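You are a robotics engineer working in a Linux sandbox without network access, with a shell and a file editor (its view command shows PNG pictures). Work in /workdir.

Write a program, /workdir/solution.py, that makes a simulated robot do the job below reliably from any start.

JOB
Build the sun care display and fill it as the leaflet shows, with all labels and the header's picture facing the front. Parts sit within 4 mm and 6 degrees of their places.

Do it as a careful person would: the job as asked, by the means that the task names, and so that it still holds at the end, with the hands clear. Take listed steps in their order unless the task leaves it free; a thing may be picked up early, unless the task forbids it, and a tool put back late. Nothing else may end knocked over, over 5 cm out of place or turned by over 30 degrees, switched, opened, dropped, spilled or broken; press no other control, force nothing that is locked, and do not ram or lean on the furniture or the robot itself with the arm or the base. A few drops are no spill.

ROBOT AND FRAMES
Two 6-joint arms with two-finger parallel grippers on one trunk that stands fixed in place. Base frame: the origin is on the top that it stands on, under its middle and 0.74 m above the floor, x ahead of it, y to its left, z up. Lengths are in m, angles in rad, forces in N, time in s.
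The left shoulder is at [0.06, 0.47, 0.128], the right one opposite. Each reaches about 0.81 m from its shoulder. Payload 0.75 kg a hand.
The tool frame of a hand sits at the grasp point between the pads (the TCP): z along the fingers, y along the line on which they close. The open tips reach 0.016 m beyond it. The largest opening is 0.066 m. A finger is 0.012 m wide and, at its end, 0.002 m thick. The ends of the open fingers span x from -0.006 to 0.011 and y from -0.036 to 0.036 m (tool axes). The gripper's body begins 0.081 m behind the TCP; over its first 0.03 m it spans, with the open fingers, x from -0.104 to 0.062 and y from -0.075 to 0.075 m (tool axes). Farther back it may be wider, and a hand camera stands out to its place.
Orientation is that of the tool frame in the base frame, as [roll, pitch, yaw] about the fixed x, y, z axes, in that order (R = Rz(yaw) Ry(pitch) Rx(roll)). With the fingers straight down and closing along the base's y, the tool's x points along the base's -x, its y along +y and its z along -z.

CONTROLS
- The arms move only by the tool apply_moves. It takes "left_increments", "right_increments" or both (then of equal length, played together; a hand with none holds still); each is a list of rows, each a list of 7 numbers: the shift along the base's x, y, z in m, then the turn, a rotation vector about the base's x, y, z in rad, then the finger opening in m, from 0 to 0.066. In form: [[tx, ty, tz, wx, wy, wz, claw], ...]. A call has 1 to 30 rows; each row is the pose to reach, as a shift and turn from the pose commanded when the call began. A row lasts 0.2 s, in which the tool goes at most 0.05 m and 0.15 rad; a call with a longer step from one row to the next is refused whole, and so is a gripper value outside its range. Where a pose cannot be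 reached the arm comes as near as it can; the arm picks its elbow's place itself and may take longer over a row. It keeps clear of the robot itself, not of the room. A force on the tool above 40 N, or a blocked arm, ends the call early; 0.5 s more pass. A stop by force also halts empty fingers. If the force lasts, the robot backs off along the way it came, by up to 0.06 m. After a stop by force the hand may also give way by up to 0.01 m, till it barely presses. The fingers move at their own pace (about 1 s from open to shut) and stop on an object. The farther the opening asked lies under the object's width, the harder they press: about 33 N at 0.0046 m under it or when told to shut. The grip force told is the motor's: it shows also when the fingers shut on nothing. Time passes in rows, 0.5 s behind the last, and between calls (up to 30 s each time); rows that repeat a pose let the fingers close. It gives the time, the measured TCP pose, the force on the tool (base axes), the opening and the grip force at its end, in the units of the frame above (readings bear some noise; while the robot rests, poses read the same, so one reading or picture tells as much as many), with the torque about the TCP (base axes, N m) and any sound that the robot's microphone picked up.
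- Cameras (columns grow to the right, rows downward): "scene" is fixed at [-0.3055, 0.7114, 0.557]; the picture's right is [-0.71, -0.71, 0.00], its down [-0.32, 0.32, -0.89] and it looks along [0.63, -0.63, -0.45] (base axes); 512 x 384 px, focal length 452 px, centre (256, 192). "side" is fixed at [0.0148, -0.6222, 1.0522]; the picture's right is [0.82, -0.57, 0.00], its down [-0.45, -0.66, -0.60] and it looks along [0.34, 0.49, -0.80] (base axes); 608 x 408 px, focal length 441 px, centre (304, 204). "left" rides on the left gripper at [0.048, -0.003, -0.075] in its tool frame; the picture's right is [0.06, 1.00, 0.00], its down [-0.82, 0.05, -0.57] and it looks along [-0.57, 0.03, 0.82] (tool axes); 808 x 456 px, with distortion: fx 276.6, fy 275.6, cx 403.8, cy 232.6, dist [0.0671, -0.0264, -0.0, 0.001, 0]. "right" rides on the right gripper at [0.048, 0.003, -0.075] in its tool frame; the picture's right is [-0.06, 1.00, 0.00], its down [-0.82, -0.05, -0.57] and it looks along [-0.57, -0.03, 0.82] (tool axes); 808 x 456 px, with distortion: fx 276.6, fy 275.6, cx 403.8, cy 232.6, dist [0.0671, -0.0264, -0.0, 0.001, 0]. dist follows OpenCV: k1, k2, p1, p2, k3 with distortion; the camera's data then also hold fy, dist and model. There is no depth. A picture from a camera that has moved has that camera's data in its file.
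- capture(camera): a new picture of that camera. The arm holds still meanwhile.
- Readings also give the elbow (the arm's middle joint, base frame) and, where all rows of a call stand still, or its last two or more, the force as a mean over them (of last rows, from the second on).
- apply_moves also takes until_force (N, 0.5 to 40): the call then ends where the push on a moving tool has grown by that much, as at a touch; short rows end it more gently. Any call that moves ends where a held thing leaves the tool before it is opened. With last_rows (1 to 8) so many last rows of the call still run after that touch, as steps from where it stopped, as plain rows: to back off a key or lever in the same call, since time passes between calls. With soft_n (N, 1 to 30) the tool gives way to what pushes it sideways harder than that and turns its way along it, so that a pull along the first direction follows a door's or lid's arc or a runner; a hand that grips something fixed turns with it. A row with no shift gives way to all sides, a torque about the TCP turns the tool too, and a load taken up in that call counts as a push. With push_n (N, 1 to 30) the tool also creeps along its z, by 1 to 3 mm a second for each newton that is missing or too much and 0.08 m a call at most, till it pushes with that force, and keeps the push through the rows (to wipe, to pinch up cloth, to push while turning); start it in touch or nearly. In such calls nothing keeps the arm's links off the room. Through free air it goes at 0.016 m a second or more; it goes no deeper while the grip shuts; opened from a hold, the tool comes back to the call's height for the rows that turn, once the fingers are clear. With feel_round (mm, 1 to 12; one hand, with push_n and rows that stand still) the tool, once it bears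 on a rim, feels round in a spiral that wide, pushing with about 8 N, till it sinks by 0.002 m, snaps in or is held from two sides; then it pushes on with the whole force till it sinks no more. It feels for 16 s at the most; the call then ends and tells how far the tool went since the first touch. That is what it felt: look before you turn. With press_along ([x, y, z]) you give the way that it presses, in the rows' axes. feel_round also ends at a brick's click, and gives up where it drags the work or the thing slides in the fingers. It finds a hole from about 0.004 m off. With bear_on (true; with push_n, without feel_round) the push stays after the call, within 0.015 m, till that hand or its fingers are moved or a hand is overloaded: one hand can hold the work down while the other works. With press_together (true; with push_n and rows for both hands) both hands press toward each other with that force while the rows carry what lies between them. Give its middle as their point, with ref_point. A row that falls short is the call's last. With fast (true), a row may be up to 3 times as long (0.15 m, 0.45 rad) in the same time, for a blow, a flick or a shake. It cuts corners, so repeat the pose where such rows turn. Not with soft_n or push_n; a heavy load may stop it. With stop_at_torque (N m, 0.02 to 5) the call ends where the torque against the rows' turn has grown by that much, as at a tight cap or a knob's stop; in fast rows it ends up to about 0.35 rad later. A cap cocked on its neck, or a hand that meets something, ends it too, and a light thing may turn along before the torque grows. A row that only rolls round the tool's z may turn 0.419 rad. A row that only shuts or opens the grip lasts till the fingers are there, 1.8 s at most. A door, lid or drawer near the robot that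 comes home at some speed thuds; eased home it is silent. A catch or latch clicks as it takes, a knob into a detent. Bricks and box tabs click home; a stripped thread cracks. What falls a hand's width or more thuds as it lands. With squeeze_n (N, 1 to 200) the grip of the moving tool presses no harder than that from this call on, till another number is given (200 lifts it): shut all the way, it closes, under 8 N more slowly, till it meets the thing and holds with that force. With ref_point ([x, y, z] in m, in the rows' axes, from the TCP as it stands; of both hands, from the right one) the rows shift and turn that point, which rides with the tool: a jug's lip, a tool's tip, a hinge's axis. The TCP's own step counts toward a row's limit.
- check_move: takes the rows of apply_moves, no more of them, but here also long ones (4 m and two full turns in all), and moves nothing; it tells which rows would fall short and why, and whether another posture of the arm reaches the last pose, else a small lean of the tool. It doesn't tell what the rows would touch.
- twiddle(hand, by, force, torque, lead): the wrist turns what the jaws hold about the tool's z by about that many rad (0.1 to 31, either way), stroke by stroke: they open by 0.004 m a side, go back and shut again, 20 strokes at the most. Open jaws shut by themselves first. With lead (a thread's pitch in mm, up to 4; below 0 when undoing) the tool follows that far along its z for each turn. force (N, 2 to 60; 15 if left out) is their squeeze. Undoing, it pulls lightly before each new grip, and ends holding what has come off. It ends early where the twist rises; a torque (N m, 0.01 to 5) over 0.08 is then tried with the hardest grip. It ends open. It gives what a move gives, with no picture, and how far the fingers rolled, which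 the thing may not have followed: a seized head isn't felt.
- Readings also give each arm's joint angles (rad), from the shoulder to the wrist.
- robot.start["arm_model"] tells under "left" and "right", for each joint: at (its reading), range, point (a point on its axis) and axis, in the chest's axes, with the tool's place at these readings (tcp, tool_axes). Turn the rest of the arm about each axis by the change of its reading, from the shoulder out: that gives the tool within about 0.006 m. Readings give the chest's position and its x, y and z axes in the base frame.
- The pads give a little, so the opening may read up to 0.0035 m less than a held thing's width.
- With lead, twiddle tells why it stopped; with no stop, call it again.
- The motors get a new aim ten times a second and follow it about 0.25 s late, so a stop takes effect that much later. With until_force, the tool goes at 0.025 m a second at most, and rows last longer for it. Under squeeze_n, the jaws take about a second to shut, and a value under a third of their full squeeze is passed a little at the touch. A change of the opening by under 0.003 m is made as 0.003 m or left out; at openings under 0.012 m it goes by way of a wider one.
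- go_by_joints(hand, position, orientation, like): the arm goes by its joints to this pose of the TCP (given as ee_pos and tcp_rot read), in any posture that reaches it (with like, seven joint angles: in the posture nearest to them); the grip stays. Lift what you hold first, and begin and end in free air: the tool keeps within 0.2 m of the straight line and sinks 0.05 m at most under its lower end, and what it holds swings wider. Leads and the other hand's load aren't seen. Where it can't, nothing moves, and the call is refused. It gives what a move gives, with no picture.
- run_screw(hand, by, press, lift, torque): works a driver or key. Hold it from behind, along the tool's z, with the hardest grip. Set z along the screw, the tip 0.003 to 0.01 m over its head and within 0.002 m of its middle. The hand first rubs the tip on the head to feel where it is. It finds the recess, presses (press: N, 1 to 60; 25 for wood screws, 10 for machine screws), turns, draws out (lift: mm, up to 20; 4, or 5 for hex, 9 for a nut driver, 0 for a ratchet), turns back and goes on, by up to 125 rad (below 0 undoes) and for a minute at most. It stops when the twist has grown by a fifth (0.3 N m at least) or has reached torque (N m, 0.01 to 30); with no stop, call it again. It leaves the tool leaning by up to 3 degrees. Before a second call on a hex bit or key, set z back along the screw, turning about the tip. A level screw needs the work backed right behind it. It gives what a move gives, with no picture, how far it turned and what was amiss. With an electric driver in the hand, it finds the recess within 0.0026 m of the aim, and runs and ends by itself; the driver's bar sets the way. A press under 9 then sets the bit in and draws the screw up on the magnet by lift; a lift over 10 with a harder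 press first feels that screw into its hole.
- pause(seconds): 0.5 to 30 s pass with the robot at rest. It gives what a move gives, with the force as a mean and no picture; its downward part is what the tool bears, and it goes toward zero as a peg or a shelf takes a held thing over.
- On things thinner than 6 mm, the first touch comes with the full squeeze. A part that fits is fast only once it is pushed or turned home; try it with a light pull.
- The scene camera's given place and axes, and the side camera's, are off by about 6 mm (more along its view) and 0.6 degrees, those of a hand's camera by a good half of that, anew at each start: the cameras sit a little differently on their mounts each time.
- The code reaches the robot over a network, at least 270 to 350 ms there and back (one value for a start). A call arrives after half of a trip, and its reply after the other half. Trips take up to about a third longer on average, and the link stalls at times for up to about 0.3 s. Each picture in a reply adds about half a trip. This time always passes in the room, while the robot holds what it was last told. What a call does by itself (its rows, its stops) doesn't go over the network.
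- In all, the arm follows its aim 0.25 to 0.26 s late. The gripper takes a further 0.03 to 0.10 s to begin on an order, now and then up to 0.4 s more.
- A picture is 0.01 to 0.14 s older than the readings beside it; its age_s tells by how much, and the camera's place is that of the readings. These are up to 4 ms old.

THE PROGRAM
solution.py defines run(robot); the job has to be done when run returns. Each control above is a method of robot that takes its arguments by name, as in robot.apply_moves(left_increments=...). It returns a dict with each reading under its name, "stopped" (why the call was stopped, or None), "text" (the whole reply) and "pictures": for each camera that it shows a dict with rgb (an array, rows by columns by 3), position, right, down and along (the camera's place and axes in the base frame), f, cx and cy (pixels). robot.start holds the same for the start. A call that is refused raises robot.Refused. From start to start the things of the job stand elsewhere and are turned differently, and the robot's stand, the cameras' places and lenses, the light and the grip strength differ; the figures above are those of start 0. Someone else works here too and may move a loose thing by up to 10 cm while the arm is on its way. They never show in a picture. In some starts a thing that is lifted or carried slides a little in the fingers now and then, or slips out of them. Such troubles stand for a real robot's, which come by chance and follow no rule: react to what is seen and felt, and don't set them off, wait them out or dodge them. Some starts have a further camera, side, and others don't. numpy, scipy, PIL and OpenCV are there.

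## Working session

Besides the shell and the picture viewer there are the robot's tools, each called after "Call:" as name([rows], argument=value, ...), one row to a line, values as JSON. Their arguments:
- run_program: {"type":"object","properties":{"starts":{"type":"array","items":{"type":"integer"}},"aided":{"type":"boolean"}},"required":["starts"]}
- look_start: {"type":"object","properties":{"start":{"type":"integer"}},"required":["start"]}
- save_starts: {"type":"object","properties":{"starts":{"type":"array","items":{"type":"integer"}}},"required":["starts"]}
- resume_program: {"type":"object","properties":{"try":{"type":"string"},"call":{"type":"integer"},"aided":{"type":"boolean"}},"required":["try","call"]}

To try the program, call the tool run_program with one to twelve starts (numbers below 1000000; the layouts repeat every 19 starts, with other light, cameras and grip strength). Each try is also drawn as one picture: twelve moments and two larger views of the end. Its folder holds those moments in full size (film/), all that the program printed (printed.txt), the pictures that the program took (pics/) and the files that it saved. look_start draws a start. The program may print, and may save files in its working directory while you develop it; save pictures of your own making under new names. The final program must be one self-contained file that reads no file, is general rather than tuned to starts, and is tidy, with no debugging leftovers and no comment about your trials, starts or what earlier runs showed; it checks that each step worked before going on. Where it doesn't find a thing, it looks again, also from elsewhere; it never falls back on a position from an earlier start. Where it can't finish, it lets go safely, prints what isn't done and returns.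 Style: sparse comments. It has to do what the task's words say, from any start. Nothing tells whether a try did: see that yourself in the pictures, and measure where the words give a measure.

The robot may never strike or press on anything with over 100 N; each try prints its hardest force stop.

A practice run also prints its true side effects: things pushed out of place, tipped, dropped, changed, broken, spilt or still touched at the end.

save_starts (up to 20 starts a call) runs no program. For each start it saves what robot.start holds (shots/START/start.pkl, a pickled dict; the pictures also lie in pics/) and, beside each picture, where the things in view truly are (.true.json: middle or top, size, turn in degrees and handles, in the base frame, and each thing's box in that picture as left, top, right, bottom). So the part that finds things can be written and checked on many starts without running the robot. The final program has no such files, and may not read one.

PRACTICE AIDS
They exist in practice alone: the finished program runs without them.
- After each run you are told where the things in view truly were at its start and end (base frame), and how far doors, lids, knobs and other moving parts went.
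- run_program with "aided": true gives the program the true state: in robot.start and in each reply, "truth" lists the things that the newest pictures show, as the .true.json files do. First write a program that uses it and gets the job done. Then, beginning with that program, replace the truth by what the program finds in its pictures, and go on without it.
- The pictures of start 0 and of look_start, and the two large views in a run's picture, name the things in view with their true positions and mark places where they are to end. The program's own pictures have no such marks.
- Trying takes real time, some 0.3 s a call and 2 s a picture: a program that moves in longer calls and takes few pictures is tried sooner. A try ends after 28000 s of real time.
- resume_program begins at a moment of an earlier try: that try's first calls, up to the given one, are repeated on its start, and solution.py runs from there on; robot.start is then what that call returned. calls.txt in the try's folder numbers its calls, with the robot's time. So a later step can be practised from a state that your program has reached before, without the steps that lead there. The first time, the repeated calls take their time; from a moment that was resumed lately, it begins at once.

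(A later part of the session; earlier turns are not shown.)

```bash
cd /workdir && cat src/f_arm.py src/g_room.py
```

```text
# ---------------------------------------------------------------- arms

SIDE = {"left": 1, "right": -1}
UPPER, ELBOW_OUT, FORE, HAND = 0.3, 0.0597, 0.2999, 0.1997
LOW = np.array([-1.3, -1.2, 0.42, -2.2, 0.25, -2.95])
HIGH = np.array([1.3, 1.18, 2.85, 2.2, 2.13, 2.95])
OPEN = 0.066
STILL = np.array([0.5, 0.6, 0.8, 1.5, 1.5, 3.0]) * 1e-3


def frames(q, shoulder):
    """Tool poses, elbows and wrists for rows of joint angles."""
    q = np.atleast_2d(q)
    c, s, zero = np.cos(q), np.sin(q), np.zeros(len(q))

    def about(axis, j):
        rows = ([c[:, j], zero, s[:, j], zero, zero + 1, zero, -s[:, j], zero, c[:, j]] if axis == "y" else
                [c[:, j], -s[:, j], zero, s[:, j], c[:, j], zero, zero, zero, zero + 1])
        return np.stack(rows, 1).reshape(-1, 3, 3)

    upper = about("z", 0) @ about("y", 1)
    fore = upper @ about("y", 2)
    elbow = shoulder + upper @ [ELBOW_OUT, 0, UPPER]
    wrist = elbow + fore[:, :, 2] * FORE
    T = np.tile(np.eye(4), (len(q), 1, 1))
    T[:, :3, :3] = fore @ about("z", 3) @ about("y", 4) @ about("z", 5)
    T[:, :3, 3] = wrist + T[:, :3, 2] * HAND
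    return T, elbow, wrist


def angles(T, shoulder):
    """Joint angles for tool poses, with the elbow up; NaN where out of reach."""
    w = T[..., :3, 3] - T[..., :3, 2] * HAND - shoulder
    waist, out = np.arctan2(w[..., 1], w[..., 0]), np.hypot(w[..., 0], w[..., 1])
    a, bend = np.hypot(ELBOW_OUT, UPPER), np.arctan2(ELBOW_OUT, UPPER)
    cos = (out ** 2 + w[..., 2] ** 2 - a * a - FORE ** 2) / (2 * a * FORE)
    e = np.arccos(np.where(np.abs(cos) <= 1, cos, np.nan))
    lift = np.arctan2(out, w[..., 2]) - np.arctan2(FORE * np.sin(e), a + FORE * np.cos(e)) - bend
    pitch = lift + e + bend
    c0, s0, c1, s1 = np.cos(waist), np.sin(waist), np.cos(pitch), np.sin(pitch)
    fore = np.stack([np.stack([c0 * c1, s0 * c1, -s1], -1), np.stack([-s0, c0, 0 * c0], -1),
                     np.stack([c0 * s1, s0 * s1, c1], -1)], -2)
    M = fore @ T[..., :3, :3]
    return np.stack([waist, lift, e + bend, np.arctan2(M[..., 1, 2], M[..., 0, 2]),
                     np.arccos(np.clip(M[..., 2, 2], -1, 1)), np.arctan2(M[..., 2, 1], -M[..., 2, 0])], -1)


def within(q):
    return ((q >= LOW) & (q <= HIGH)).all(-1)


class Arm:
    """One arm, steered in its joints so that their sag and friction can be made up for."""

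    def __init__(self, robot, hand, belief):
        self.robot, self.hand, self.side = robot, hand, SIDE[hand]
        self.shoulder = np.array(robot.start["arm_model"][hand]["point"][1]) + robot.start["chest position"]
        self.bias = JointErrors(belief, self, None, [0.8, 0.6, 0.8, 1.8, 1.8, 2.5])
        self.wrist = JointErrors(belief, self, self.bias, [0.06, 0.07, 0.07, 0.12, 0.12, 0.12])
        self.camera = Frame(belief, self.wrist, MOUNT[hand], spread(3.5, 0.35))
        self.lens = Errors(belief, [0.007, 1, 1, 0, 0, 0])
        self.reading, self.sample, self.other = None, None, None
        self.aim, self.jaw, self.load = None, OPEN, None
        self.way = np.zeros(6)
        self.drag = np.array([2.7, 18.5, 8.0, 3.0, 4.6, 3.0]) * 1e-3
        self.droop = np.array([0, 4.0, -2.3, 0, 0.9, 0]) * 1e-3
        self.read(robot.start)

    def read(self, reply):
        T = pose(reply[self.hand + "_ee_pos"], Rotation.from_euler("xyz", reply[self.hand + "_tcp_rot"]).as_matrix())
        before, self.reading = self.reading, angles(T, self.shoulder)
        if before is not None:
            turned = np.linalg.norm(self.reading - before)
            self.wrist.fade(np.exp(-min(0.05, 3 * turned) - 2 * turned))
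        self.gap = reply[self.hand + "_finger_gap"]

    def call(self, control, **arguments):
        try:
            reply = getattr(self.robot, control)(**arguments)
        except self.robot.Refused as refusal:
            raise Trouble(f"a move was refused: {refusal}")
        self.read(reply)
        self.other.read(reply)
        return reply

    @property
    def error(self):
        return self.bias.x + self.wrist.x

    @property
    def q(self):
        return self.reading + self.error

    @property
    def tool(self):
        return self.pose_at(self.q)

    def pose_at(self, q):
        return frames(q, self.shoulder)[0][0]

    def camera_at(self, reading):
        return self.pose_at(reading + self.bias.x) @ self.camera.local

    def solve(self, T):
        q = angles(T, self.shoulder)
        return q if within(q) else None

    def command(self, q, way):
        """What to ask of the joints so that they come to rest at q when turning these ways."""
        T, elbow, wrist = (v[0] for v in frames(q, self.shoulder))
        out = np.array([np.cos(q[0]), np.sin(q[0]), 0])
        e, w, t = ((p - self.shoulder) @ out for p in (elbow, wrist, T[:3, 3]))
        weight = 3.9 * e + 4.4 * (e + w) + 3.9 * (w + t), 4.4 * (w - e) + 3.9 * (w + t - 2 * e)
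        sag = np.array([0, 2.5 * weight[0], 2.4 * weight[1], 0, 0, 0]) * 1e-3 + self.droop
        drag = self.drag * [1, 0.5 + 0.072 * weight[0], 1, 1, 1, 1]
        return q - self.error - sag + drag * way

    def anchor(self):
        """Makes the commanded pose known, leaving the arm where it is."""
        self.aim, self.way, aim = None, np.zeros(6), self.command(self.q, 0)
        T, like = self.pose_at(aim), np.insert(aim * [-self.side, 1, 1, -self.side, 1, -self.side], 2, 0)
        self.call("go_by_joints", hand=self.hand, position=T[:3, 3].tolist(), like=like.tolist(),
                  orientation=Rotation.from_matrix(T[:3, :3]).as_euler("xyz").tolist())
        self.aim = aim

    def play(self, aims, jaw=None, **options):
        """Runs joint commands as rows. Returns why they were cut short, or None."""
        if self.aim is None:
            self.anchor()
        self.jaw = self.jaw if jaw is None else float(np.clip(jaw, 0, OPEN))
        rows, last = [], self.aim
        for aim in aims:
            step = offset(self.pose_at(last), self.pose_at(aim))
            n = int(max(np.linalg.norm(step[:3]) / 0.047, np.linalg.norm(step[3:]) / 0.143)) + 1
            rows += [last + (aim - last) * (k + 1) / n for k in range(n)]
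            last = aim
        for first in range(0, len(rows), 30):
            part, start = rows[first:first + 30], self.pose_at(self.aim)
            moves = [[*map(float, T[:3, 3] - start[:3, 3]), *map(float, turn_of(T @ inv(start))), self.jaw]
                     for T in frames(part, self.shoulder)[0]]
            reply = self.call("apply_moves", **{self.hand + "_increments": moves}, **options)
            self.aim = part[-1]
            if reply["stopped"] or "out of reach" in reply["text"]:
                self.anchor()
                return reply["stopped"] or "out of reach"
        return None

    def follow(self, path, speed=1.0, jaw=None, free=True):
        """Goes through joint waypoints, easing in and out.

        A free move ends with the command in the middle of the friction, where the joints do not creep,
        and teaches their droop and drag.
        """
        if self.aim is None:
            self.anchor()
        speed = np.repeat(np.broadcast_to(speed, len(path)), 8)
        path = np.vstack([self.q, path])
        fine = np.vstack([np.linspace(a, b, 8, endpoint=False) for a, b in zip(path, path[1:])] + [path[-1]])
        T = frames(fine, self.shoulder)[0]
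        shift = np.linalg.norm(np.diff(T[:, :3, 3], axis=0), axis=1)
        angle = Rotation.from_matrix(T[1:, :3, :3] @ T[:-1, :3, :3].transpose(0, 2, 1)).magnitude()
        length = np.r_[0, np.cumsum(np.maximum(shift / 0.04, angle / 0.13) / speed + 1e-9)]
        n = int(np.ceil(length[-1])) + 2
        pace = np.minimum(1, np.minimum(np.arange(n) + 0.7, np.arange(n)[::-1] + 0.35) / 2)
        marks = np.cumsum(pace) / pace.sum() * length[-1]
        rows = np.vstack([self.q, np.stack([np.interp(marks, length, fine[:, j]) for j in range(6)], 1)])
        aims = []
        for k in range(1, n + 1):
            coming = rows[min(k + 2, n)] - rows[max(min(k - 1, n - 4), 0)]
            self.way = np.where(np.abs(coming) > STILL, np.sign(coming), self.way)
            if k == 1:
                aims.append((self.aim + self.command(rows[0], self.way)) / 2)
            aims.append(self.command(rows[k], self.way))
        stopped = self.play(aims + [aims[-1], aims[-1], self.command(rows[-1], 0)] * free, jaw)
        if free and not stopped:
            miss = np.clip(aims[-1] - self.command(self.q, self.way), -0.006, 0.006)
            miss *= (rows[-1] - rows[max(n - 6, 0)]) * self.way > 0.01
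            self.droop -= 0.1 * miss
            self.drag = np.maximum(self.drag + 0.04 * miss * self.way, 0)
            self.way = np.zeros(6)
        return stopped

    def line(self, *poses, speed=0.4, jaw=None, free=True):
        """Goes straight from one tool pose to the next."""
        path = []
        for start, end in zip((self.tool, *poses), poses):
            step = offset(start, end)
            n = int(np.linalg.norm(step[:3]) / 0.015 + np.linalg.norm(step[3:]) / 0.1) + 1
            path += [angles(between(start, end, (k + 1) / n), self.shoulder) for k in range(n)]
        if np.isnan(path).any() or np.abs(np.diff([self.q, *path], axis=0)).max() > 1:
            raise Trouble("the way is out of reach")
        stopped = self.follow(path, speed, jaw, free)
        if stopped:
            raise Trouble("the arm stopped: " + stopped)

    def settle(self, T, point, tolerance, tries=2):
        """Corrects till a point of the tool is within a tolerance (mm, base axes) of its place under T."""
        for _ in range(tries):
            if (np.abs(apply(T, point) - apply(self.tool, point)) < np.array(tolerance) * MM).all():
                return
            self.line(T, speed=0.1)

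    def set_jaw(self, jaw, **options):
        if self.aim is None:
            self.anchor()
        return self.play([self.aim], jaw, **options)

    def view(self, picture):
        view = View(picture, self.lens.x)
        view.arm, view.reading = self, self.reading
        mask_fingers(view, self.camera.local, self.gap)
        return view

    def look(self):
        return self.view(self.robot.capture(camera=self.hand)["pictures"][self.hand])


# ---------------------------------------------------------------- keeping clear

# x, y, z and radius in mm; for a finger y counts outward from its pad
FINGER = np.array([(1.5, 1, 13, 2.5), (6.5, 1, 13, 2.5), (-1.5, 2.5, 6, 3.5), (8.5, 2.5, 6, 3.5), (-4, 4.5, -4, 4.5),
                   (10, 4.5, -4, 4.5), (-8, 7.5, -16, 6.5), (12, 7.5, -16, 6.5), (-13, 11, -30, 8.5), (15, 11, -30, 8.5),
                   (-18, 15, -46, 11), (17, 15, -46, 11), (-13, 17, -66, 14), (8, 17, -66, 14)]) * MM
BODY = np.array([(x, y, -96, 18) for x in (-19, 9) for y in (-60, -30, 0, 30, 60)]
                + [(x, y, -124, 26) for x in (-80, -103) for y in (-13, 13)]
                + [(47, 0, -88, 16), (28, 0, -93, 14), (-50, 0, -128, 20), (-8, 0, -122, 32), (0, 0, -165, 36), (0, 0, -200, 38)]) * MM
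BODY_SOLIDS = [Solid(lattice(*sides) * MM) for sides in (
    ((-35, 25), (-77, 77), (-105, -78)), ((20, 62), (-10, 10), (-100, -75)),
    ((-127, -30), (-35, 35), (-147, -100)), ((-40, 30), (-30, 30), (-230, -100)))]
FIXED = [Solid(np.vstack([ellipse(r, r, z, x, y, 12) for r, z, x, y in rings]) * MM) for rings in (
    [(56, 0, 0, 0), (56, 45, 0, 0), (46, 80, 15, -5)], [(42, 50, 25, -10), (42, 700, -187, -10)])]
FEET = [Solid(np.vstack([ellipse(r, r, z, n=12) for r, z in rings]) * MM) for rings in (
    [(105, 0), (105, 18)], [(70, 0), (70, 85), (55, 165)])]
TRAVEL = 0.135


def hand_balls(gap):
    fingers = [(FINGER + [0, gap / 2, 0, 0]) * [1, s, 1, 1] for s in (-1, 1)]
    return np.vstack(fingers + [BODY])


def arm_bodies(arm, q=None):
    """An arm as (pose, solids), as it stands or at other joint angles."""
    q = arm.q if q is None else q
    T, elbow, wrist = (v[0] for v in frames(q, arm.shoulder))
    finger = np.vstack([lattice((-1, 9), (0, 2), [16]), lattice((-32, 30), (6, 28), [-52]), lattice((-26, 20), (6, 30), [-78])])
    fingers = [Solid((finger * MM + [0, arm.gap / 2, 0]) * [1, s, 1]) for s in (-1, 1)]
    cube = lattice(*[(-0.036, 0.036)] * 3) @ rz(q[0]).T
    bend = elbow - rz(q[0]) @ ry(q[1]) @ X_AXIS * ELBOW_OUT
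    links = [Solid(np.vstack([a + cube, b + cube])) for a, b in ((arm.shoulder, bend), (bend, elbow), (elbow, wrist))]
    return [(T, fingers + BODY_SOLIDS), (np.eye(4), links)]


class Room:
    """What an arm has to keep clear of: bodies given as (pose, solids), the table and itself."""

    REACH = 0.06

    def __init__(self, arm, bodies):
        self.arm, self.solids = arm, []
        for T, solids in bodies:
            for solid in solids:
                corners = apply(T, solid.corners)
                self.solids.append((corners.min(0), corners.max(0), (solid.planes @ inv(T)).T))

    def gaps(self, points, radii):
        """How far balls are from the bodies."""
        flat, radii = points.reshape(-1, 3), np.broadcast_to(radii, points.shape[:-1]).ravel()
        axes, reach = flat.T.copy(), radii + self.REACH
        above, below = axes + reach, axes - reach
        gaps = np.full(len(flat), self.REACH)
        for low, high, planes in self.solids:
            near = np.flatnonzero((below[2] < high[2]) & (above[1] > low[1]) & (below[1] < high[1])
                                  & (above[0] > low[0]) & (below[0] < high[0]) & (above[2] > low[2]))
            if len(near):
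                gaps[near] = np.minimum(gaps[near], (flat[near] @ planes[:3] + planes[3]).max(1) - radii[near])
        return gaps.reshape(points.shape[:-1])

    def clearance(self, q, balls):
        """For rows of joint angles: the least gap, the height of the hand's lowest point, and the tool poses."""
        T, elbow, wrist = frames(q, self.arm.shoulder)
        points = balls[:, :3] @ T[:, :3, :3].transpose(0, 2, 1) + T[:, None, :3, 3]
        forearm = elbow[:, None] + np.linspace(0, 0.82, 6)[:, None] * (wrist - elbow)[:, None]
        gap = self.gaps(np.concatenate([points, forearm], 1), np.r_[balls[:, 3], np.full(6, 0.037)]).min(1)
        upper, away = elbow - self.arm.shoulder, points - self.arm.shoulder
        along = np.clip((away * upper[:, None]).sum(2) / (upper * upper).sum(1)[:, None], 0, 1)
        own = np.linalg.norm(away - along[..., None] * upper[:, None], axis=2) - balls[:, 3] - 0.04
        return np.minimum(gap, own.min(1)), (points[..., 2] - balls[:, 3]).min(1), T

    def route(self, goal, balls, up=None):
        """Joint waypoints to a goal that keep well clear and high, with a speed for each; None if there are none."""
        start, rng = self.arm.q, np.random.default_rng(0)
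        share = (1 - np.cos(np.linspace(0, np.pi, 30))) / 2
        knots = np.array([0, 0.06, 0.3, 0.7, 0.94, 1])
        hats = np.stack([np.interp(share, knots, row) for row in np.eye(6)[1:-1]], 1)
        ends = [self.clearance(q, balls) for q in (start, goal)]
        first, last = (min(gap[0], low[0]) for gap, low, _ in ends)
        tilt = 0 if up is None else max(np.arccos(np.clip(T[0, 2, :3] @ up, -1, 1)) for _, _, T in ends)

        def judge(bends):
            paths = start + share[:, None] * (goal - start) + hats @ bends
            paths[:, 1:-1] = np.clip(paths[:, 1:-1], LOW, HIGH)
            gap, low, T = (v.reshape(paths.shape[:2] + v.shape[1:]) for v in self.clearance(paths.reshape(-1, 6), balls))
            move = np.diff(T, axis=1)
            shift = np.linalg.norm(move[..., :3, 3], axis=2)
            step = shift + 0.08 * np.linalg.norm(move[..., :3, :3], axis=(2, 3))
            gone = np.pad(np.cumsum(step, 1), ((0, 0), (1, 0)))
            needed = np.minimum(0.014, np.minimum(first + 0.12 * gone, last + 0.12 * (gone[:, -1:] - gone))) - 0.0015
            short = np.maximum(needed - np.minimum(gap, low), 0).max(1)
            price = 1 + 12 * np.maximum(1 - gap / 0.05, 0) ** 2
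            if up is not None:
                price += 6 * np.maximum(np.arccos(np.clip(T[..., 2, :3] @ up, -1, 1)) - tilt, 0) ** 2
            sweep = np.linalg.norm(move[..., :2, 3], axis=2) + 0.5 * (step - shift)
            cost = ((price[:, 1:] + price[:, :-1]) / 2 * step + 25 * np.clip(1 - low[:, 1:] / TRAVEL, 0, 0.4) * sweep).sum(1)
            return cost + 300 * short + 3 * (short > 0), short, paths, np.minimum(gap, low)

        def raised(q, height):
            lifted = self.arm.solve(shifted(self.arm.pose_at(q), UP * height))
            return lifted - q if lifted is not None else np.array([0, -2.0, 0.6, 0, 1.0, 0]) * height

        pool = [np.zeros((4, 6))]
        for a in (0, 0.05, 0.11, 0.2):
            for b in (0, 0.05, 0.11, 0.2):
                up0, up1 = raised(start, a), raised(goal, b)
                way = goal - start
                pool.append([up0 - 0.06 * way, 0.7 * up0 + 0.3 * up1, 0.3 * up0 + 0.7 * up1, up1 + 0.06 * way])
        pool, size = np.array(pool), 0.25
        for turns in range(16):
            cost, short, paths, gap = judge(pool)
            order = np.argsort(cost)
            best = order[0]
            if short[best] == 0 and (turns >= 4 or gap[best].min() > 0.045 and not pool[best].any()):
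                return paths[best], np.interp(gap[best], [0.005, 0.045], [0.25, 1.0])
            noise = rng.normal(size=(40, 4, 6)) * (rng.random((40, 4, 1)) < 0.5) + 0.7 * rng.normal(size=(40, 1, 6)) * [[0.3], [1], [1], [0.3]]
            children = pool[order[rng.integers(0, 4, 40)]] + noise * size * rng.random((40, 1, 1)) ** 2
            pool, size = np.vstack([pool[order[:4]], children]), size * (0.75 if short[best] == 0 else 1.08)
        return None
```

```bash
cd /workdir && cat src/h_eyes.py
```

```text
# ---------------------------------------------------------------- finding things

ON_TABLE = spread([3, 3, 0.15], [0.08, 0.08, 4])
BUMPED = spread([2, 2, 0], [0, 0, 2])
IN_SLOT = spread([0.8, 0.8, 0.4], [1.5, 0.6, 1.0])
PARK = np.array([-0.35, -0.35, 1.45, 0, 1.9, 0])
# waist angle toward the middle, distance from the shoulder, heading and lean
SURVEY = {"left": [(62, 0.40, 35, 12), (68, 0.36, 95, 5), (45, 0.42, 5, 10), (50, 0.20, 60, 0), (25, 0.17, 5, 0), (55, 0.33, -45, 0)],
          "right": [(62, 0.40, 35, 12), (68, 0.36, 95, 5), (45, 0.44, 20, 10), (50, 0.20, 60, 0), (66, 0.24, 135, 0),
                    (15, 0.34, 0, 0), (10, 0.17, 10, 0), (-15, 0.30, 50, 0)]}


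class Thing(Frame):
    def __init__(self, belief, kind):
        super().__init__(belief)
        self.kind, self.known, self.faced = kind, False, True
        self.depth, self.tried = 0.0, []

    @property
    def middle(self):
        return apply(self.T, self.kind.shape.middle)


class Cell:
    """The arms, the things on the table, and the means to see them."""

    def __init__(self, robot):
        self.belief, self.things = Belief(), []
        self.arms = self.left, self.right = [Arm(robot, hand, self.belief) for hand in SIDE]
        self.left.other, self.right.other = self.right, self.left
        self.rng = np.random.default_rng(0)
        self.plinth = self.add(PLINTH)
        for arm in self.arms:
            arm.sample = arm.view(robot.start["pictures"][arm.hand])

    def add(self, kind):
        self.things.append(Thing(self.belief, kind))
        return self.things[-1]

    def bodies(self, without=(), arm=None, moved=None):
        """Everything solid as (pose, solids); with an arm given, the other arm too."""
        bodies = [((moved or {}).get(t, t.T), t.kind.shape.solids) for t in self.things if t.known and t not in without]
        bodies += [(np.eye(4), FIXED)] + [(pose(a.shoulder * [1, 1, 0]), FEET) for a in self.arms]
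        return bodies + (arm_bodies(arm.other) if arm else [])

    def blockers(self, camera, bodies):
        back = inv(camera)
        return [(back @ T, solids) for T, solids in bodies]

    # ---- moving about

    def go(self, arm, q):
        if q is None:
            raise Trouble("a pose is out of reach")
        balls, up = hand_balls(arm.gap), None
        if arm.load:
            hull = apply(arm.load.local, arm.load.kind.hull)
            balls, up = np.vstack([balls, np.c_[hull, np.full(len(hull), MM)]]), arm.load.local[:3, 2]
        route = Room(arm, self.bodies([arm.load], arm)).route(q, balls, up)
        if route is None:
            raise Trouble("there is no clear way")
        stopped = arm.follow(route[0][1:], route[1][1:] * (0.75 if arm.load else 1.0))
        if stopped:
            raise Trouble("the arm stopped: " + stopped)

    def park(self, arm):
        q = PARK * [-arm.side, 1, 1, 1, 1, 1]
        if np.abs(arm.q - q).max() > 0.1:
            self.go(arm, q)

    def viewpoint(self, arm, thing, base=None, keys=None, wish=None, avoid=()):
        """The joint angles from which a picture tells most about a thing's key points, relative to a base."""
        shape, T, mount = thing.kind.shape, thing.T, arm.camera.local
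        if keys is None:
            keys = shape.corners * ([0, 0, 1] if thing.kind.round else 1)
        centre, size = apply(T, (keys.min(0) + keys.max(0)) / 2), np.linalg.norm(np.ptp(keys, axis=0))
        n = 2500
        heading, lean, aim = (self.rng.uniform(a, b, n) * DEG for a, b in ((0, 360), (0, 62), (12, 36)))
        R = Rotation.from_euler("yz", np.c_[np.pi - lean, heading]).as_matrix()
        ray = R[:, :, 2] * np.cos(aim)[:, None] - R[:, :, 0] * np.sin(aim)[:, None]
        tools = np.tile(np.eye(4), (n, 1, 1))
        tools[:, :3, :3] = R
        tools[:, :3, 3] = centre - ray * (0.11 + 0.2 * size + 0.25 * self.rng.random((n, 1)) ** 2) - R @ mount[:3, 3]
        q = angles(tools, arm.shoulder)
        q = q[within(q)]
        if not len(q):
            return None
        gap, low, tools = Room(arm, [*self.bodies((), arm), *avoid]).clearance(q, hand_balls(OPEN))
        eyes = (tools @ mount)[:, :3, 3]
        merit = -0.12 * np.abs(q - arm.q).sum(1) - 5 * np.maximum(TRAVEL - low, 0) - 20 * np.maximum(0.04 - gap, 0)
        if wish:
            merit += wish(eyes)
        rough = merit - np.log(np.linalg.norm(eyes - centre, axis=1)) + self.rng.normal(0, 0.5, len(q))
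        order = [k for k in np.argsort(-rough) if gap[k] > 0.022 and low[k] > 0.04][:36]
        doubt = self.belief.doubt(base, thing) + spread(0.3, 0.2)
        lever = np.vstack([np.c_[np.eye(3), np.cross(p, np.eye(3))] * [[1], [1], [0.6]] for p in keys])
        watched = [(t, self.bodies([t], arm)) for t in (thing, base) if t]
        best = None, -np.inf
        for k in order:
            camera, infos = tools[k] @ mount, [0.0, 0.0]
            for j, (t, bodies) in enumerate(watched):
                X = inv(camera) @ t.T
                index, _, normals, _ = arm.sample.trace(t.kind.shape, X, self.blockers(camera, bodies))
                if len(index) < 35:
                    break
                J = arm.sample.slopes(t.kind.shape.points[index], X, normals) @ adjoint(inv(t.T) @ T)
                infos[j] = J.T @ J * min(1.0, 40 / len(J)) * 2
            if np.ndim(infos[0]):
                shake = np.linalg.inv(np.linalg.inv(spread(0.8, 0.2)) + infos[1])
                info = np.linalg.solve(np.eye(6) + infos[0] @ shake, infos[0])
                left = np.linalg.solve(np.eye(6) + doubt @ info, doubt)
                value = merit[k] - np.log(np.trace(lever @ left @ lever.T))
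                if value > best[1]:
                    best = q[k], value
        return best[0]

    def look(self, arm, *things):
        """Takes a picture and follows the things in it. Returns it, and what became of each."""
        view = arm.look()
        if arm.load is None and arm.gap > OPEN - 0.003:
            arm.sample = view
        return view, [self.track(view, thing) for thing in things]

    # ---- reading pictures

    def fit(self, view, kind, X, doubt, blockers):
        """A trustworthy fit, False if the thing is not there, None if the picture cannot tell."""
        if len(view.trace(kind.shape, X, blockers)[0]) < 30:
            return None
        fit = view.find(kind.shape, X, doubt, blockers)
        if not fit or fit.count < 20 or fit.surprise > 18 or fit.share < (0.6 if kind.paint else 0.5):
            return False
        for colour, points in list(kind.paint.items())[:1]:
            points = apply(fit.X, points)
            shown, right = view.coloured(colour, points[view.sees(points, blockers)], faintly=True)
            edge_on = kind is HEADER and unit(inv(fit.X)[:3, 3] - kind.shape.middle)[1] > -0.3
            if shown.sum() > 3 and right.sum() < 0.4 * shown.sum() and not edge_on:
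                return False
        return fit

    def track(self, view, thing):
        camera = view.arm.camera
        X, doubt = self.belief.relate(camera, thing)[0], self.belief.doubt(camera, thing)
        blockers = self.blockers(camera.T, self.bodies([thing], view.arm))
        fit = self.fit(view, thing.kind, X, 2 * doubt + spread(0.3, 0.15), blockers)
        if not fit:
            return fit
        self.belief.see(view.arm, thing, fit)
        if thing.kind.ink is not None:
            self.read_label(view, thing, fit.X, blockers)
        elif not thing.faced:
            self.read_patch(view, thing, fit.X, blockers)
        return True

    def read_patch(self, view, thing, X, blockers):
        """Tells a flat thing's front from its back."""
        colour, points = thing.kind.patch
        facing = -unit(inv(X)[:3, 3] - thing.kind.shape.middle)[1]
        points = apply(X, points * MM * [1, np.sign(facing), 1])
        shown, right = view.coloured(colour, points[view.sees(points, blockers, 2 * MM)])
        if abs(facing) > 0.45 and shown.sum() >= 0.7 * len(points) and not 0.25 < right.sum() / shown.sum() < 0.55:
            if (right.sum() > 0.4 * shown.sum()) != (facing > 0):
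                thing.put(thing.parent, thing.local @ pose(R=rz(np.pi)), self.belief.doubt(thing.parent, thing))
            thing.faced = True

    def read_label(self, view, thing, X, blockers):
        """Finds how a bottle is turned from its lettering."""
        around, z = np.meshgrid(np.arange(360) * DEG, np.arange(56, 31, -1.0))
        normals = np.stack([np.sin(around), -np.cos(around), 0 * z], -1)
        points, eye = (normals * 16.9 + UP * z[..., None]) * MM, inv(X)[:3, 3]
        shown = view.sees(apply(X, points.reshape(-1, 3)), blockers, MM).reshape(z.shape).all(0)
        weight = np.clip(((unit(eye - points) * normals).sum(2)[12] - 0.25) * 2.5, 0, 1) * shown
        grey = view.sample(view.project(apply(X, points)), view.smooth())[..., :2].mean(2)
        ink = 1 - grey / (grey[[0, 1, -1]].mean(0) + 1)
        ink = np.array([ink[a:b].mean(0) for a, b in ((3, 7), (7, 12), (14, 18), (18, 23))])
        model = np.array([np.interp(np.arange(-54, 55), np.arange(-40, 41, 2), line, 0, 0) for line in thing.kind.ink])
        window = (np.arange(360)[:, None] + np.arange(-54, 55)) % 360
        w, seen = weight[window][:, None], ink[:, window].transpose(1, 0, 2)
        seen, model = (v - (v * w).sum((1, 2), keepdims=True) / (4 * w.sum(2, keepdims=True) + 1e-9) for v in (seen, model[None]))
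        power = (w * model ** 2).sum((1, 2))
        agree = (w * seen * model).sum((1, 2))
        match = agree / np.sqrt(power * (w * seen ** 2).sum((1, 2)) + 1e-9)
        cover = weight[window][:, 20:-20].mean(1)
        match[(cover < 0.6) | (agree < 0.012 * power)] = 0
        k = match.argmax()
        thing.tried.append(apply(thing.T, eye))
        if match[k] > 0.68:
            turned = wrap(k * DEG)
            if not thing.faced or abs(turned) > 15 * DEG:
                thing.put(thing.parent, thing.local @ pose(R=rz(turned)), spread(1, [0.2, 0.2, 20]) if thing.parent is None
                          else spread(1.5, [2, 2, 20]))
            self.belief.assume(view.arm.camera, thing, X @ pose(R=rz(turned)), spread(50, [50, 50, 1.2 / cover[k] ** 2]))
            thing.faced = True

    def guesses(self, kind, views, rests):
        """The poses on the table that best explain a kind's colours in the pictures, with their scores."""
        eyes = [(view, inv(view.arm.camera_at(view.reading))) for view in views]
        main = next(iter(kind.paint))
        alike = [t for t in self.things if t.known and t.kind.paint and look_alike(main, next(iter(t.kind.paint)))]
        for view, back in eyes:
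            view.cover([apply(back @ t.T, t.kind.shape.corners) for t in alike])

        def poses(x):
            T = np.tile(np.eye(4), (len(x), 1, 1))
            T[:, :3, :3], T[:, :2, 3] = Rotation.from_rotvec(x[:, 2:3] * UP).as_matrix(), x[:, :2]
            return T @ np.array(rests)[x[:, 3].astype(int)]

        def score(x):
            T, total = poses(x), 0
            for view, back in eyes:
                X, value = back @ T, 0
                for colour, points in [*kind.paint.items(), (None, kind.halo)]:
                    shown, right = view.coloured(colour or main, points @ X[:, :3, :3].transpose(0, 2, 1) + X[:, None, :3, 3])
                    value = value + ((right.mean(1) - 0.5 * shown.mean(1)) / len(kind.paint) if colour else -0.6 * right.mean(1))
                if kind in (HEADER, LEAFLET):
                    value *= (X[:, :3, 1] * X[:, :3, 3]).sum(1) > 0
                total = total + np.maximum(value, -0.15)
            return total

        seeds, grid = [], lattice(np.arange(-0.08, 0.8, 0.008), np.arange(-0.75, 0.72, 0.008), [0])
        for k, rest in enumerate(rests):
            for anchor in apply(rest, self.rng.permutation(kind.paint[main])[:3]):
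                votes = [view.coloured(main, apply(back, grid + anchor * UP)) for view, back in eyes]
                votes = np.maximum(sum(1.3 * right - 0.3 * shown for shown, right in votes), 0) ** 2
                if votes.any():
                    spot = grid[self.rng.choice(len(grid), 900, p=votes / votes.sum())]
                    yaw = self.rng.uniform(-np.pi, np.pi, 900)
                    spot -= Rotation.from_rotvec(yaw[:, None] * UP).apply(anchor)
                    seeds.append(np.c_[spot[:, :2], yaw, np.full(900, k)])
        x, value, room = np.vstack(seeds or [np.zeros((0, 4))]), [], Room(self.right, self.bodies())
        for size in (1, 0.6, 0.35, 0.2, 0) if seeds else ():
            middles = poses(x) @ np.r_[kind.shape.middle, 1]
            value, best = score(x) - 9 * (room.gaps(middles[:, :3], 0) < 0), []
            for k in np.argsort(-value)[:600]:
                if len(best) < 6 and all(np.linalg.norm(middles[k] - middles[b]) > 0.03 or x[k, 3] != x[b, 3] or
                                         not kind.round and abs(wrap(x[k, 2] - x[b, 2])) > 0.6 for b in best):
                    best.append(k)
            value, x = value[best], x[best]
            if size:
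                x = np.vstack([x, np.repeat(x, 70, 0) + self.rng.normal(size=(70 * len(x), 4)) * size * [0.014, 0.014, 0.25, 0]])
        for view in views:
            view.cover([])
        return [(v, poses(row[None])[0]) for v, row in zip(value, x) if v > 0.12]

    def search(self, thing, views, lying=False):
        """Looks for a thing anywhere on the table in these pictures."""
        kind, thing.known, best = thing.kind, False, (0, None)
        for value, T in self.guesses(kind, views, kind.rests if lying else kind.rests[:1])[:5]:
            A, fits = adjoint(pose(R=T[:3, :3].T)), []
            doubt = A @ (spread([6, 6, 1], [0.4, 0.4, 8]) if lean_of(T) < 0.1 else spread([7, 7, 3], [6, 6, 8])) @ A.T
            if kind is HEADER:
                doubt += spread(0, [2, 0, 0])
            cameras = [view.arm.camera_at(view.reading) for view in views]
            for k in np.argsort([np.linalg.norm(camera[:3, 3] - T[:3, 3]) for camera in cameras]):
                X = inv(cameras[k]) @ T
                shake = self.belief.doubt(views[k].arm.camera, self.plinth) if kind is not PLINTH else spread(10, 2.5)
                shake = adjoint(inv(T) @ self.plinth.T) @ shake @ adjoint(inv(T) @ self.plinth.T).T if kind is not PLINTH else shake
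                fit = self.fit(views[k], kind, X, doubt + 2 * shake, self.blockers(cameras[k], self.bodies()))
                if fit is not None:
                    fits.append((fit.merit, cameras[k] @ fit.X) if fit else (0, T))
                if len(fits) == 3:
                    break
            merit, found = max(fits, key=lambda f: f[0], default=(0, T))
            total = value + 2 * sum(f[0] for f in fits)
            if (merit > 0 or kind is BALL) and total > best[0]:
                best = total, found, T
        if best[1] is None:
            return False
        _, found, T = best
        if lean_of(T) < 0.1:
            thing.put(None, upright(found, T[2, 3]), ON_TABLE + spread(0, [2 * (kind is HEADER), 0, 0]))
        else:
            thing.put(None, found, spread(3, 5))
        thing.known, thing.tried, thing.faced = True, [], kind.patch is None and kind.ink is None
        return True

    # ---- getting to know the table

    def survey_pose(self, arm, waist, reach, heading, lean):
        way = rz(-arm.side * waist * DEG) @ X_AXIS
        return arm.solve(pose(arm.shoulder * [1, 1, 0] + way * reach + UP * 0.31, pointing(-arm.side * heading * DEG, lean * DEG)))

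    def survey(self, arm, stations):
        """Pictures from high up; the plinth in them shows how far off the arm's readings are."""
        views = []
        for station in stations:
            q = self.survey_pose(arm, *station)
            if q is not None:
                self.go(arm, q)
                views.append(self.look(arm)[0])
                if not self.plinth.known and self.search(self.plinth, views[-1:]):
                    self.plinth.loosen(spread([20, 20, 0], [0, 0, 4]))
                if self.plinth.known:
                    self.track(views[-1], self.plinth)
        return views

    def random_stations(self, n):
        return self.rng.uniform([-20, 0.18, -30, 0], [70, 0.48, 140, 20], (n, 4))

    def calibrate(self, arm):
        """Finds the camera's seat from the fingertips."""
        for _ in range(3):
            view = View(arm.robot.capture(camera=arm.hand)["pictures"][arm.hand], arm.lens.x)
            X, doubt = self.belief.relate(arm.camera, arm.wrist)[0], self.belief.doubt(arm.camera, arm.wrist)
            fit = view.find(finger_edges(arm.gap), X, doubt)
            if fit and fit.share > 0.6:
                self.belief.see(arm, arm.wrist, fit)
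                return
            self.go(arm, self.survey_pose(arm, 20, 0.3, self.rng.uniform(0, 60), 0))
        raise Trouble("the fingertips do not show")

    def relocate(self, thing, arm, views=()):
        """Finds a thing that is not where it was, from near its last place and then from farther off."""
        near, views, thing.known = thing.middle, list(views), False
        for attempt in range(10):
            if views and self.search(thing, views[-4:], lying=True) and np.linalg.norm(thing.middle - near) < 0.16 + 0.1 * attempt:
                return
            thing.known = False
            for _ in range(200):
                heading = self.rng.uniform(-np.pi, np.pi)
                spot = near * [1, 1, 0] + self.rng.normal(0, 0.02 + 0.015 * attempt, 3) * [1, 1, 0] - rz(heading) @ X_AXIS * 0.07
                q = arm.solve(pose(spot + UP * self.rng.uniform(0.2, 0.31), pointing(heading, self.rng.uniform(0, 0.5))))
                if q is not None and Room(arm, self.bodies((), arm)).clearance(q, hand_balls(OPEN))[0][0] > 0.04:
                    self.go(arm, q)
                    views.append(self.look(arm)[0])
                    break
        raise Trouble(f"the {thing.kind.name} is nowhere to be seen")
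```

```bash
cd /workdir && cat src/i_job.py
```

```text
# ---------------------------------------------------------------- choosing grips

BACK = 0.06
HOVER = 0.014
SLACK = 0.007


class Seat:
    """Where a thing belongs: on which other, in what pose, and how deep it goes in."""

    def __init__(self, thing, parent, place, depth, yaw=0.0):
        self.thing, self.parent, self.depth = thing, parent, depth * MM
        self.local = pose(np.array(place) * MM, rz(yaw * DEG))
        n = thing.kind.turns or 24
        self.variants = np.array([self.local @ pose(R=rz(2 * np.pi * k / n)) for k in range(n)])

    def error(self):
        """The thing's offset from the nearest pose that counts as right."""
        now = inv(self.parent.T) @ self.thing.T
        if self.thing.kind.turns == 0:
            return offset(self.local @ pose(R=rz(yaw_of(now))), now)
        return min((offset(local, now) for local in self.variants), key=lambda x: abs(x[5]))


def backed_off(tools, distance):
    out = np.array(tools)
    out[..., :3, 3] += unit(0.5 * UP - out[..., :3, 2]) * distance
    return out


def prices(arm, kind, places, grips, depth, room=None, stage="hold"):
    """How awkward each grip is for an arm at each of a thing's poses; infinite if it does not work.

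    Without a room, only the reach counts.
    """
    shape, tools = (len(places), len(grips)), (places[:, None] @ grips[stage]).reshape(-1, 4, 4)
    own = kind.shape.distance(BODY[:, :3] @ grips[stage][:, :3, :3].transpose(0, 2, 1) + grips[stage][:, None, :3, 3])
    own, widths, costs = (np.tile(v, len(places)) for v in ((own - BODY[:, 3]).min(1), grips["width"], grips["cost"]))
    lifted = [pose(UP * h) @ tools for h in (depth / 2 + 0.007, depth + HOVER + 0.006)]
    q = angles(np.stack([tools, *lifted, *(backed_off(tools, BACK * s) for s in (0.3, 0.6, 1))], 1), arm.shoulder)
    ok = within(q).all(1) & (np.ptp(q, axis=1).max(1) < 1) & (own > 0.003)
    q = np.nan_to_num(q)
    tight = np.maximum(1 - np.minimum(q - LOW, HIGH - q).min(1) / [0.05, 0.15, 0.35, 0.2, 0.15, 0.1], 0)
    price = np.where(ok, costs / 2 + (tight ** 2).sum(1) + 0.2 * q[:, 0, 3] ** 2, np.inf)
    for width in np.unique(widths[ok]) if room else ():
        rows = np.flatnonzero(ok & (widths == width))
        balls = hand_balls(min(width + 2 * SLACK, OPEN))
        for part in np.array_split(rows, 1 + len(rows) // 300):
            gap, low = (v.reshape(len(part), -1).min(1) for v in room.clearance(q[part].reshape(-1, 6), balls)[:2])
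            gap = np.minimum(gap, own[part])
            price[part] += np.where((gap > 0.003) & (low > 0.0005), 4 * np.maximum(1 - gap / 0.016, 0) ** 2, np.inf)
    return price.reshape(shape)


def cheapest(grips, price, most):
    index = np.argsort(price)[:min(np.isfinite(price).sum(), most)]
    return grips[index], price[index]


class Planner(Cell):
    def __init__(self, robot):
        super().__init__(robot)
        add, plinth = self.add, self.plinth
        self.holder, self.stand, self.header, self.topper, self.shelf = (add(k) for k in (HOLDER, STAND, HEADER, TOPPER, SHELF))
        self.supports = add(SUPPORT), add(SUPPORT)
        self.scenery = add(LEAFLET), add(BALL)
        self.seats = [Seat(support, plinth, (x, 28, 12), 14, 90) for support, x in zip(self.supports, (118, -118))]
        self.seats += [Seat(self.shelf, plinth, (0, 28, 66), 17), Seat(self.header, plinth, (0, 70, 8), 18),
                       Seat(self.topper, self.header, (0, 0, 175), 30)]
        self.seats += [Seat(add(kind), self.shelf, (x, 0, 4), 10) for kind, x in ((GREEN, -72), (CARTON, 0), (WHITE, 72))]
        self.seats += [Seat(add(kind), plinth, (x, -44, 14), 12) for kind, x in zip(TUBES + [BALM] * 2, (-62, 0, 62, -122, 122))]

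    def rooms(self, thing, moved=None):
        return {arm: Room(arm, self.bodies([thing], moved=moved)) for arm in self.arms}

    def foresee(self, seat):
        """The poses that will have changed by the time that a seat's turn has come."""
        moved = {}
        for s in self.seats[:self.seats.index(seat)]:
            if s.thing.parent is not s.parent:
                moved[s.thing] = moved.get(s.parent, s.parent.T) @ s.local
        return moved

    def takes(self, thing, rooms):
        """For each arm the best grips for taking a thing as it stands, with their prices."""
        kind = thing.kind
        return {arm: cheapest(kind.grips, prices(arm, kind, thing.T[None], kind.grips, thing.depth, rooms[arm], "take")[0],
                              200 if kind.turns else 40) for arm in self.arms}

    def straight_in(self, seat, takes, rooms):
        """The best way to bring a thing into its seat in one go: price, arm, grip, parent and pose."""
        best = (np.inf,)
        for arm, (grips, price) in takes.items():
            if len(grips):
                total = price + prices(arm, seat.thing.kind, seat.parent.T @ seat.variants, grips, seat.depth, rooms[arm])
                v, g = np.unravel_index(total.argmin(), total.shape)
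                if total[v, g] < best[0]:
                    best = total[v, g], arm, grips[g], seat.parent, seat.variants[v]
        return best

    def by_way_of_table(self, seat, takes, rooms):
        """The same with a stop on a free spot of the table, from which it can be taken anew when its turn has come."""
        kind, moved = seat.thing.kind, self.foresee(seat)
        later, goals = self.rooms(seat.thing, moved), moved.get(seat.parent, seat.parent.T) @ seat.variants[:2]
        ends = {arm: cheapest(kind.grips, prices(arm, kind, goals, kind.grips, seat.depth, later[arm]).min(0), 16) for arm in self.arms}
        spots = lattice(np.arange(0.13, 0.5, 0.03), np.arange(-0.5, 0.35, 0.03), np.arange(12) * np.pi / 6)
        places = np.array([pose([x, y, 0], rz(yaw)) for x, y, yaw in spots])
        feet = thinned(kind.hull * [1, 1, 0], 0.016) + 0.01 * UP
        gap = rooms[self.right].gaps(feet @ places[:, :3, :3].transpose(0, 2, 1) + places[:, None, :3, 3], 0).min(1)
        places, crowd = places[gap > 0.02], 2 * (1 - gap[gap > 0.02] / Room.REACH) ** 2
        for now, then in (({}, {}), (rooms, later)):
            first, second = ({arm: price[:24] + prices(arm, kind, places, grips[:24], 0.0, room.get(arm))
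                              for arm, (grips, price) in leg.items() if len(grips)} for leg, room in ((takes, now), (ends, then)))
            if not first or not second or not len(places):
                return (np.inf,)
            total = crowd + np.hstack(list(first.values())).min(1) + np.minimum(np.hstack(list(second.values())).min(1), 30)
            keep = np.argsort(total + (0 if now else self.rng.random(len(total))))[:60]
            places, crowd = places[keep], crowd[keep]
        arm = min(first, key=lambda a: first[a][keep[0]].min())
        return total[keep[0]] + 2, arm, takes[arm][0][first[arm][keep[0]].argmin()], None, places[0]

    def plan(self, seat, aside=False):
        """The arm and grip to use next, and the parent and pose to bring the thing to."""
        rooms = self.rooms(seat.thing)
        takes = self.takes(seat.thing, rooms)
        best = (np.inf,) if aside else self.straight_in(seat, takes, rooms)
        if best[0] > 6 and seat.thing.kind not in (SUPPORT, HEADER, TOPPER):
            best = min(best, self.by_way_of_table(seat, takes, rooms), key=lambda way: way[0])
        if not np.isfinite(best[0]):
            raise Trouble(f"there is no grip for the {seat.thing.kind.name}")
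        return best[1:]

    def gets_shut_in(self, seat):
        """Whether the display will be in the way of taking a thing."""
        now, then = (min(price.min(initial=99) for _, price in self.takes(seat.thing, self.rooms(seat.thing, moved)).values())
                     for moved in (None, self.foresee(seat)))
        return then > now + 2.5


# ---------------------------------------------------------------- handling things

PRESS = 0.004


class Job(Planner):
    def __init__(self, robot):
        super().__init__(robot)
        self.done = []

    # ---- taking stock

    def stock_holder(self):
        for thing, x, z, yaw in ((self.supports[0], -90, 8, 90), (self.supports[1], -30, 8, 90), (self.topper, 65, 14, 0)):
            thing.put(self.holder, pose(np.array([x, 0, z]) * MM, rz(yaw * DEG)), IN_SLOT)
            thing.known, thing.depth = True, (22 - z) * MM

    def search(self, thing, views, lying=False):
        found = super().search(thing, views, lying)
        if found and thing is self.header:
            self.stand.put(None, upright(thing.T, 0), ON_TABLE)
            self.stand.known, thing.depth = True, 16 * MM
        return found

    def take_stock(self):
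        views = []
        for arm in self.arms:
            arm.follow([arm.q - [0, 0.22, 0, 0, 0, 0]], 0.6, OPEN)
        for arm in self.arms:
            self.go(arm, self.survey_pose(arm, 0, 0.3, 0, 0))
            self.calibrate(arm)
        for arm in self.arms:
            views += self.survey(arm, SURVEY[arm.hand])
            self.park(arm)
        loose = [seat.thing for seat in self.seats[5:]]
        for attempt in range(4):
            if self.plinth.known:
                for thing in (self.header, *self.scenery, self.holder, self.shelf, *loose):
                    if not thing.known and self.search(thing, views) and thing is self.holder:
                        self.stock_holder()
            missing = [t for t in (self.plinth, self.holder, self.header, self.shelf, *loose) if not t.known]
            if not missing:
                return
            arm = self.left if missing[0] in (self.holder, self.header) else self.right
            views += self.survey(arm, self.random_stations(4))
            self.park(arm)
        raise Trouble("not found: " + ", ".join(t.kind.name for t in missing))

    def inspect(self, thing):
        """Looks at a thing from near by until its place and its front are known."""
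        def wish(eyes):
            ways = unit(apply(inv(thing.T), eyes) - thing.kind.shape.middle)
            if thing.faced:
                return 0 * ways[:, 0]
            if thing.kind.patch:
                return 4 * np.minimum(np.abs(ways[:, 1]), 0.75)
            fresh = np.ones(len(eyes))
            for eye in thing.tried:
                fresh = np.minimum(fresh, (1 - unit(ways[:, :2]) @ unit(apply(inv(thing.T), eye)[:2])) / 1.3)
            return 5 * fresh + 3 * np.minimum(np.hypot(*ways[:, :2].T), 0.8)

        root = thing.parent or thing
        for _ in range(7):
            arm = self.left if thing.middle[1] > 0.03 else self.right
            self.park(arm.other)
            root.loosen(BUMPED if root.parent is None else 0)
            self.go(arm, self.viewpoint(arm, thing, wish=wish))
            view, seen = self.look(arm, *dict.fromkeys((root, thing)))
            if seen[-1] and thing.faced:
                return
            if seen[0] is False and not seen[-1]:
                self.relocate(root, arm, [view])
        raise Trouble(f"the {thing.kind.name} cannot be made out")

    # ---- picking up

    def pick(self, arm, thing, grip):
        kind, take, width = thing.kind, grip["take"], grip["width"]
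        root, planned = thing.parent or thing, thing.T
        self.park(arm.other)
        self.go(arm, arm.solve(backed_off(thing.T @ take, BACK)))
        root.loosen(BUMPED if root.parent is None else 0)
        view, seen = self.look(arm, *dict.fromkeys((root, thing)))
        moved = offset(planned, thing.T)
        if seen[-1] is False or np.linalg.norm(moved[:3]) > 0.008 or np.linalg.norm(moved[3:]) > 10 * DEG:
            raise Trouble(f"the {kind.name} is not where it was")
        arm.line(backed_off(thing.T @ take, 0.03), jaw=width + 2 * SLACK)
        arm.settle(backed_off(thing.T @ take, 0.03), PAD, (1.8, 1.8, 3))
        arm.line(thing.T @ take, speed=0.2)
        if self.look(arm, thing)[1][0] is False:
            raise Trouble(f"the {kind.name} is not between the fingers")
        arm.settle(thing.T @ take, PAD, (1.2, 1.2, 1.5))
        arm.set_jaw(0, squeeze_n=kind.squeeze)
        if not max(width - 0.005, 0.0005) < arm.gap < width + 0.006:
            raise Trouble(f"the fingers did not close on the {kind.name}")
        held = self.belief.relate(arm.wrist, thing)[0]
        spot = apply(held @ take, PAD)
        square = pose(spot * [1, 0, 1], turn(np.cross(held[:3, :3] @ grip["hold"][:3, 1], Y_AXIS))) @ pose(-spot)
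        A = adjoint(inv(square @ held) @ pose(PAD))
        thing.put(arm.wrist, square @ held, A @ spread([1, 0.5, 1], [1.5, 2.5, 2]) @ A.T)
        arm.load, arm.width = thing, arm.gap
        rise, thing.depth = planned[:3, 2] * (thing.depth + HOVER + 0.005) if thing.depth else UP * 0.02, 0.0
        arm.line(shifted(arm.tool, rise), speed=0.15)
        self.check_hold(arm)

    def check_hold(self, arm, watcher=None, *also):
        """Sees how a thing lies in the fingers, which it may have slid in."""
        thing = arm.load
        if arm.gap < max(arm.width - 0.006, 0.0005):
            raise Trouble(f"the {thing.kind.name} has slipped out")
        A = adjoint(inv(thing.local) @ pose(PAD))
        view, seen = self.look(watcher or arm, *also)
        for slide in (spread([0.3, 0.1, 0.4], [0.2, 0.5, 0.2]), spread([4, 0.3, 6], [2, 8, 3])):
            thing.loosen(A @ slide @ A.T)
            found = self.track(view, thing)
            if found is not False:
                break
        return found

    # ---- putting down

    def let_go(self, arm, parent, depth):
        thing, arm.load = arm.load, None
        thing.hang_on(parent)
        thing.depth = depth
        arm.set_jaw(arm.gap + 0.012)
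        arm.line(backed_off(arm.tool, BACK), speed=0.25)
        arm.set_jaw(OPEN)

    def put_down(self, arm, place):
        thing = arm.load
        self.go(arm, arm.solve(shifted(place, UP * (HOVER + 0.006)) @ inv(thing.local)))
        self.check_hold(arm)
        arm.line(shifted(place, UP * 0.005) @ inv(thing.local), speed=0.15)
        for press in (0.002, 0.004, 0.006):
            arm.line(shifted(place, UP * -press) @ inv(thing.local), speed=0.06, free=False)
            if thing.T[2, 3] < 0.001:
                break
        self.let_go(arm, None, 0.0)
        thing.put(None, upright(thing.T, 0), ON_TABLE)

    def enter(self, arm, seat, local, way, measure):
        """Sets a corner of the held thing's foot into its hole, slides it against the walls and rights it."""
        thing, kind = seat.thing, seat.thing.kind

        def tool(depth, tip, lead):
            pitch, roll = way * tip * kind.tilt * DEG
            R = ry(pitch) @ rx(-roll)
            spot = np.r_[-way * lead * MM, seat.depth - depth - (kind.sole @ R[2]).min()]
            return seat.parent.T @ local @ pose(spot, R) @ inv(thing.local)

        def depths():
            return seat.depth - apply(inv(seat.parent.T @ local) @ thing.T, kind.sole)[:, 2]

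        def press(*steps):
            arm.line(*(tool(*step) for step in steps), speed=0.06, free=False)

        start = -0.006, 1, kind.lead
        arm.line(tool(*start), speed=0.15)
        measure(arm, arm.other)
        arm.settle(tool(*start), thing.local[:3, 3], (1.5, 1.5, 4))
        press((PRESS, 1, kind.lead), (PRESS, 1, kind.lead * [1, -1]))
        for k in range(4):
            if depths().min() > 0.001:
                break
            if k == 3 or depths().max() < 0.0015 and (k or not way.any()):
                return False
            depth = max(depths().max(), 0) + PRESS + 0.001 * (k + 1)
            press((depth, [1, 0.5], kind.lead * [-1 - k / 2, -0.5]))
        stalls = 0
        while stalls < 4 and depths().mean() < seat.depth - 0.0015:
            before = depths().mean()
            goal = min(before + 0.01, seat.depth + 0.002 + 0.0005 * stalls)
            press(*[(goal, k / 4, -k * kind.lead / 2) for k in (1, -1) if stalls], (goal, 0, 0))
            stalls = stalls + 1 if depths().mean() < before + 0.002 else 0
        return depths().mean() > seat.depth - 0.003

    def insert(self, arm, seat, local):
        thing, parent, watcher = seat.thing, seat.parent, arm.other
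        keys = thing.kind.sole * ([0, 0, 1] if thing.kind.round else 1)
        keys = np.vstack([keys, keys + 0.03 * UP])
        around = [parent] if parent is self.plinth else [self.plinth, parent]

        def tool(height):
            return parent.T @ local @ pose(UP * (seat.depth + height)) @ inv(thing.local)

        def measure(*arms):
            return [self.check_hold(arm, a, *around) for a in arms]

        self.go(arm, arm.solve(tool(HOVER)))
        self.plinth.loosen(BUMPED / 4)
        measure(arm)
        seated = tool(-seat.depth)
        avoid = [body for T in (seated, backed_off(seated, BACK)) for body in arm_bodies(arm, angles(T, arm.shoulder))]
        for attempt in range(3):
            self.go(watcher, self.viewpoint(watcher, thing, parent, keys, avoid=avoid))
            if measure(watcher)[0] and np.sqrt(np.diag(self.belief.doubt(parent, thing))[:2].max()) < 0.45 * MM:
                break
        for way in np.array([(0, 0)] * (not thing.kind.snug) + [(1, 1), (-1, -1), (1, -1), (-1, 1)] * 2):
            if self.enter(arm, seat, local, way, measure):
                break
            arm.line(shifted(arm.tool, UP * (tool(0.005)[2, 3] - arm.tool[2, 3])), speed=0.1)
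        else:
            raise Trouble(f"the {thing.kind.name} does not go in")
        measure(watcher)
        self.let_go(arm, parent, seat.depth)
        thing.loosen(IN_SLOT)
        self.look(watcher, *around, thing)
        self.look(arm, *around, thing)

    def seated(self, seat):
        x = seat.error()
        return seat.thing.parent is seat.parent and np.hypot(*x[:2]) < 0.003 and abs(x[2]) < 0.002 and np.abs(x[3:]).max() < 4 * DEG

    def recover(self):
        for arm in self.arms:
            if arm.load:
                raise Trouble("stuck")
            if arm.jaw < OPEN:
                arm.set_jaw(arm.gap + 0.012)
                arm.line(backed_off(arm.tool, BACK), speed=0.25)
                arm.set_jaw(OPEN)

    def install(self, seat, aside=False):
        thing = seat.thing
        for attempt in range(6):
            try:
                self.inspect(thing)
                arm, grip, parent, local = self.plan(seat, aside)
                self.pick(arm, thing, grip)
                if parent is None:
                    self.put_down(arm, local)
                    if aside:
                        return
                else:
                    self.insert(arm, seat, local)
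                    self.seated(seat)
                    return
            except Trouble:
                self.recover()
        raise Trouble("given up")

    def work(self):
        self.take_stock()
        for seat in self.seats[len(self.done):]:
            if seat.thing is self.header:
                for later in self.seats[5:]:
                    if self.gets_shut_in(later):
                        self.install(later, aside=True)
            self.install(seat)
            self.done.append(seat)
        for arm in self.arms:
            self.park(arm)


def run(robot):
    Job(robot).work()
```

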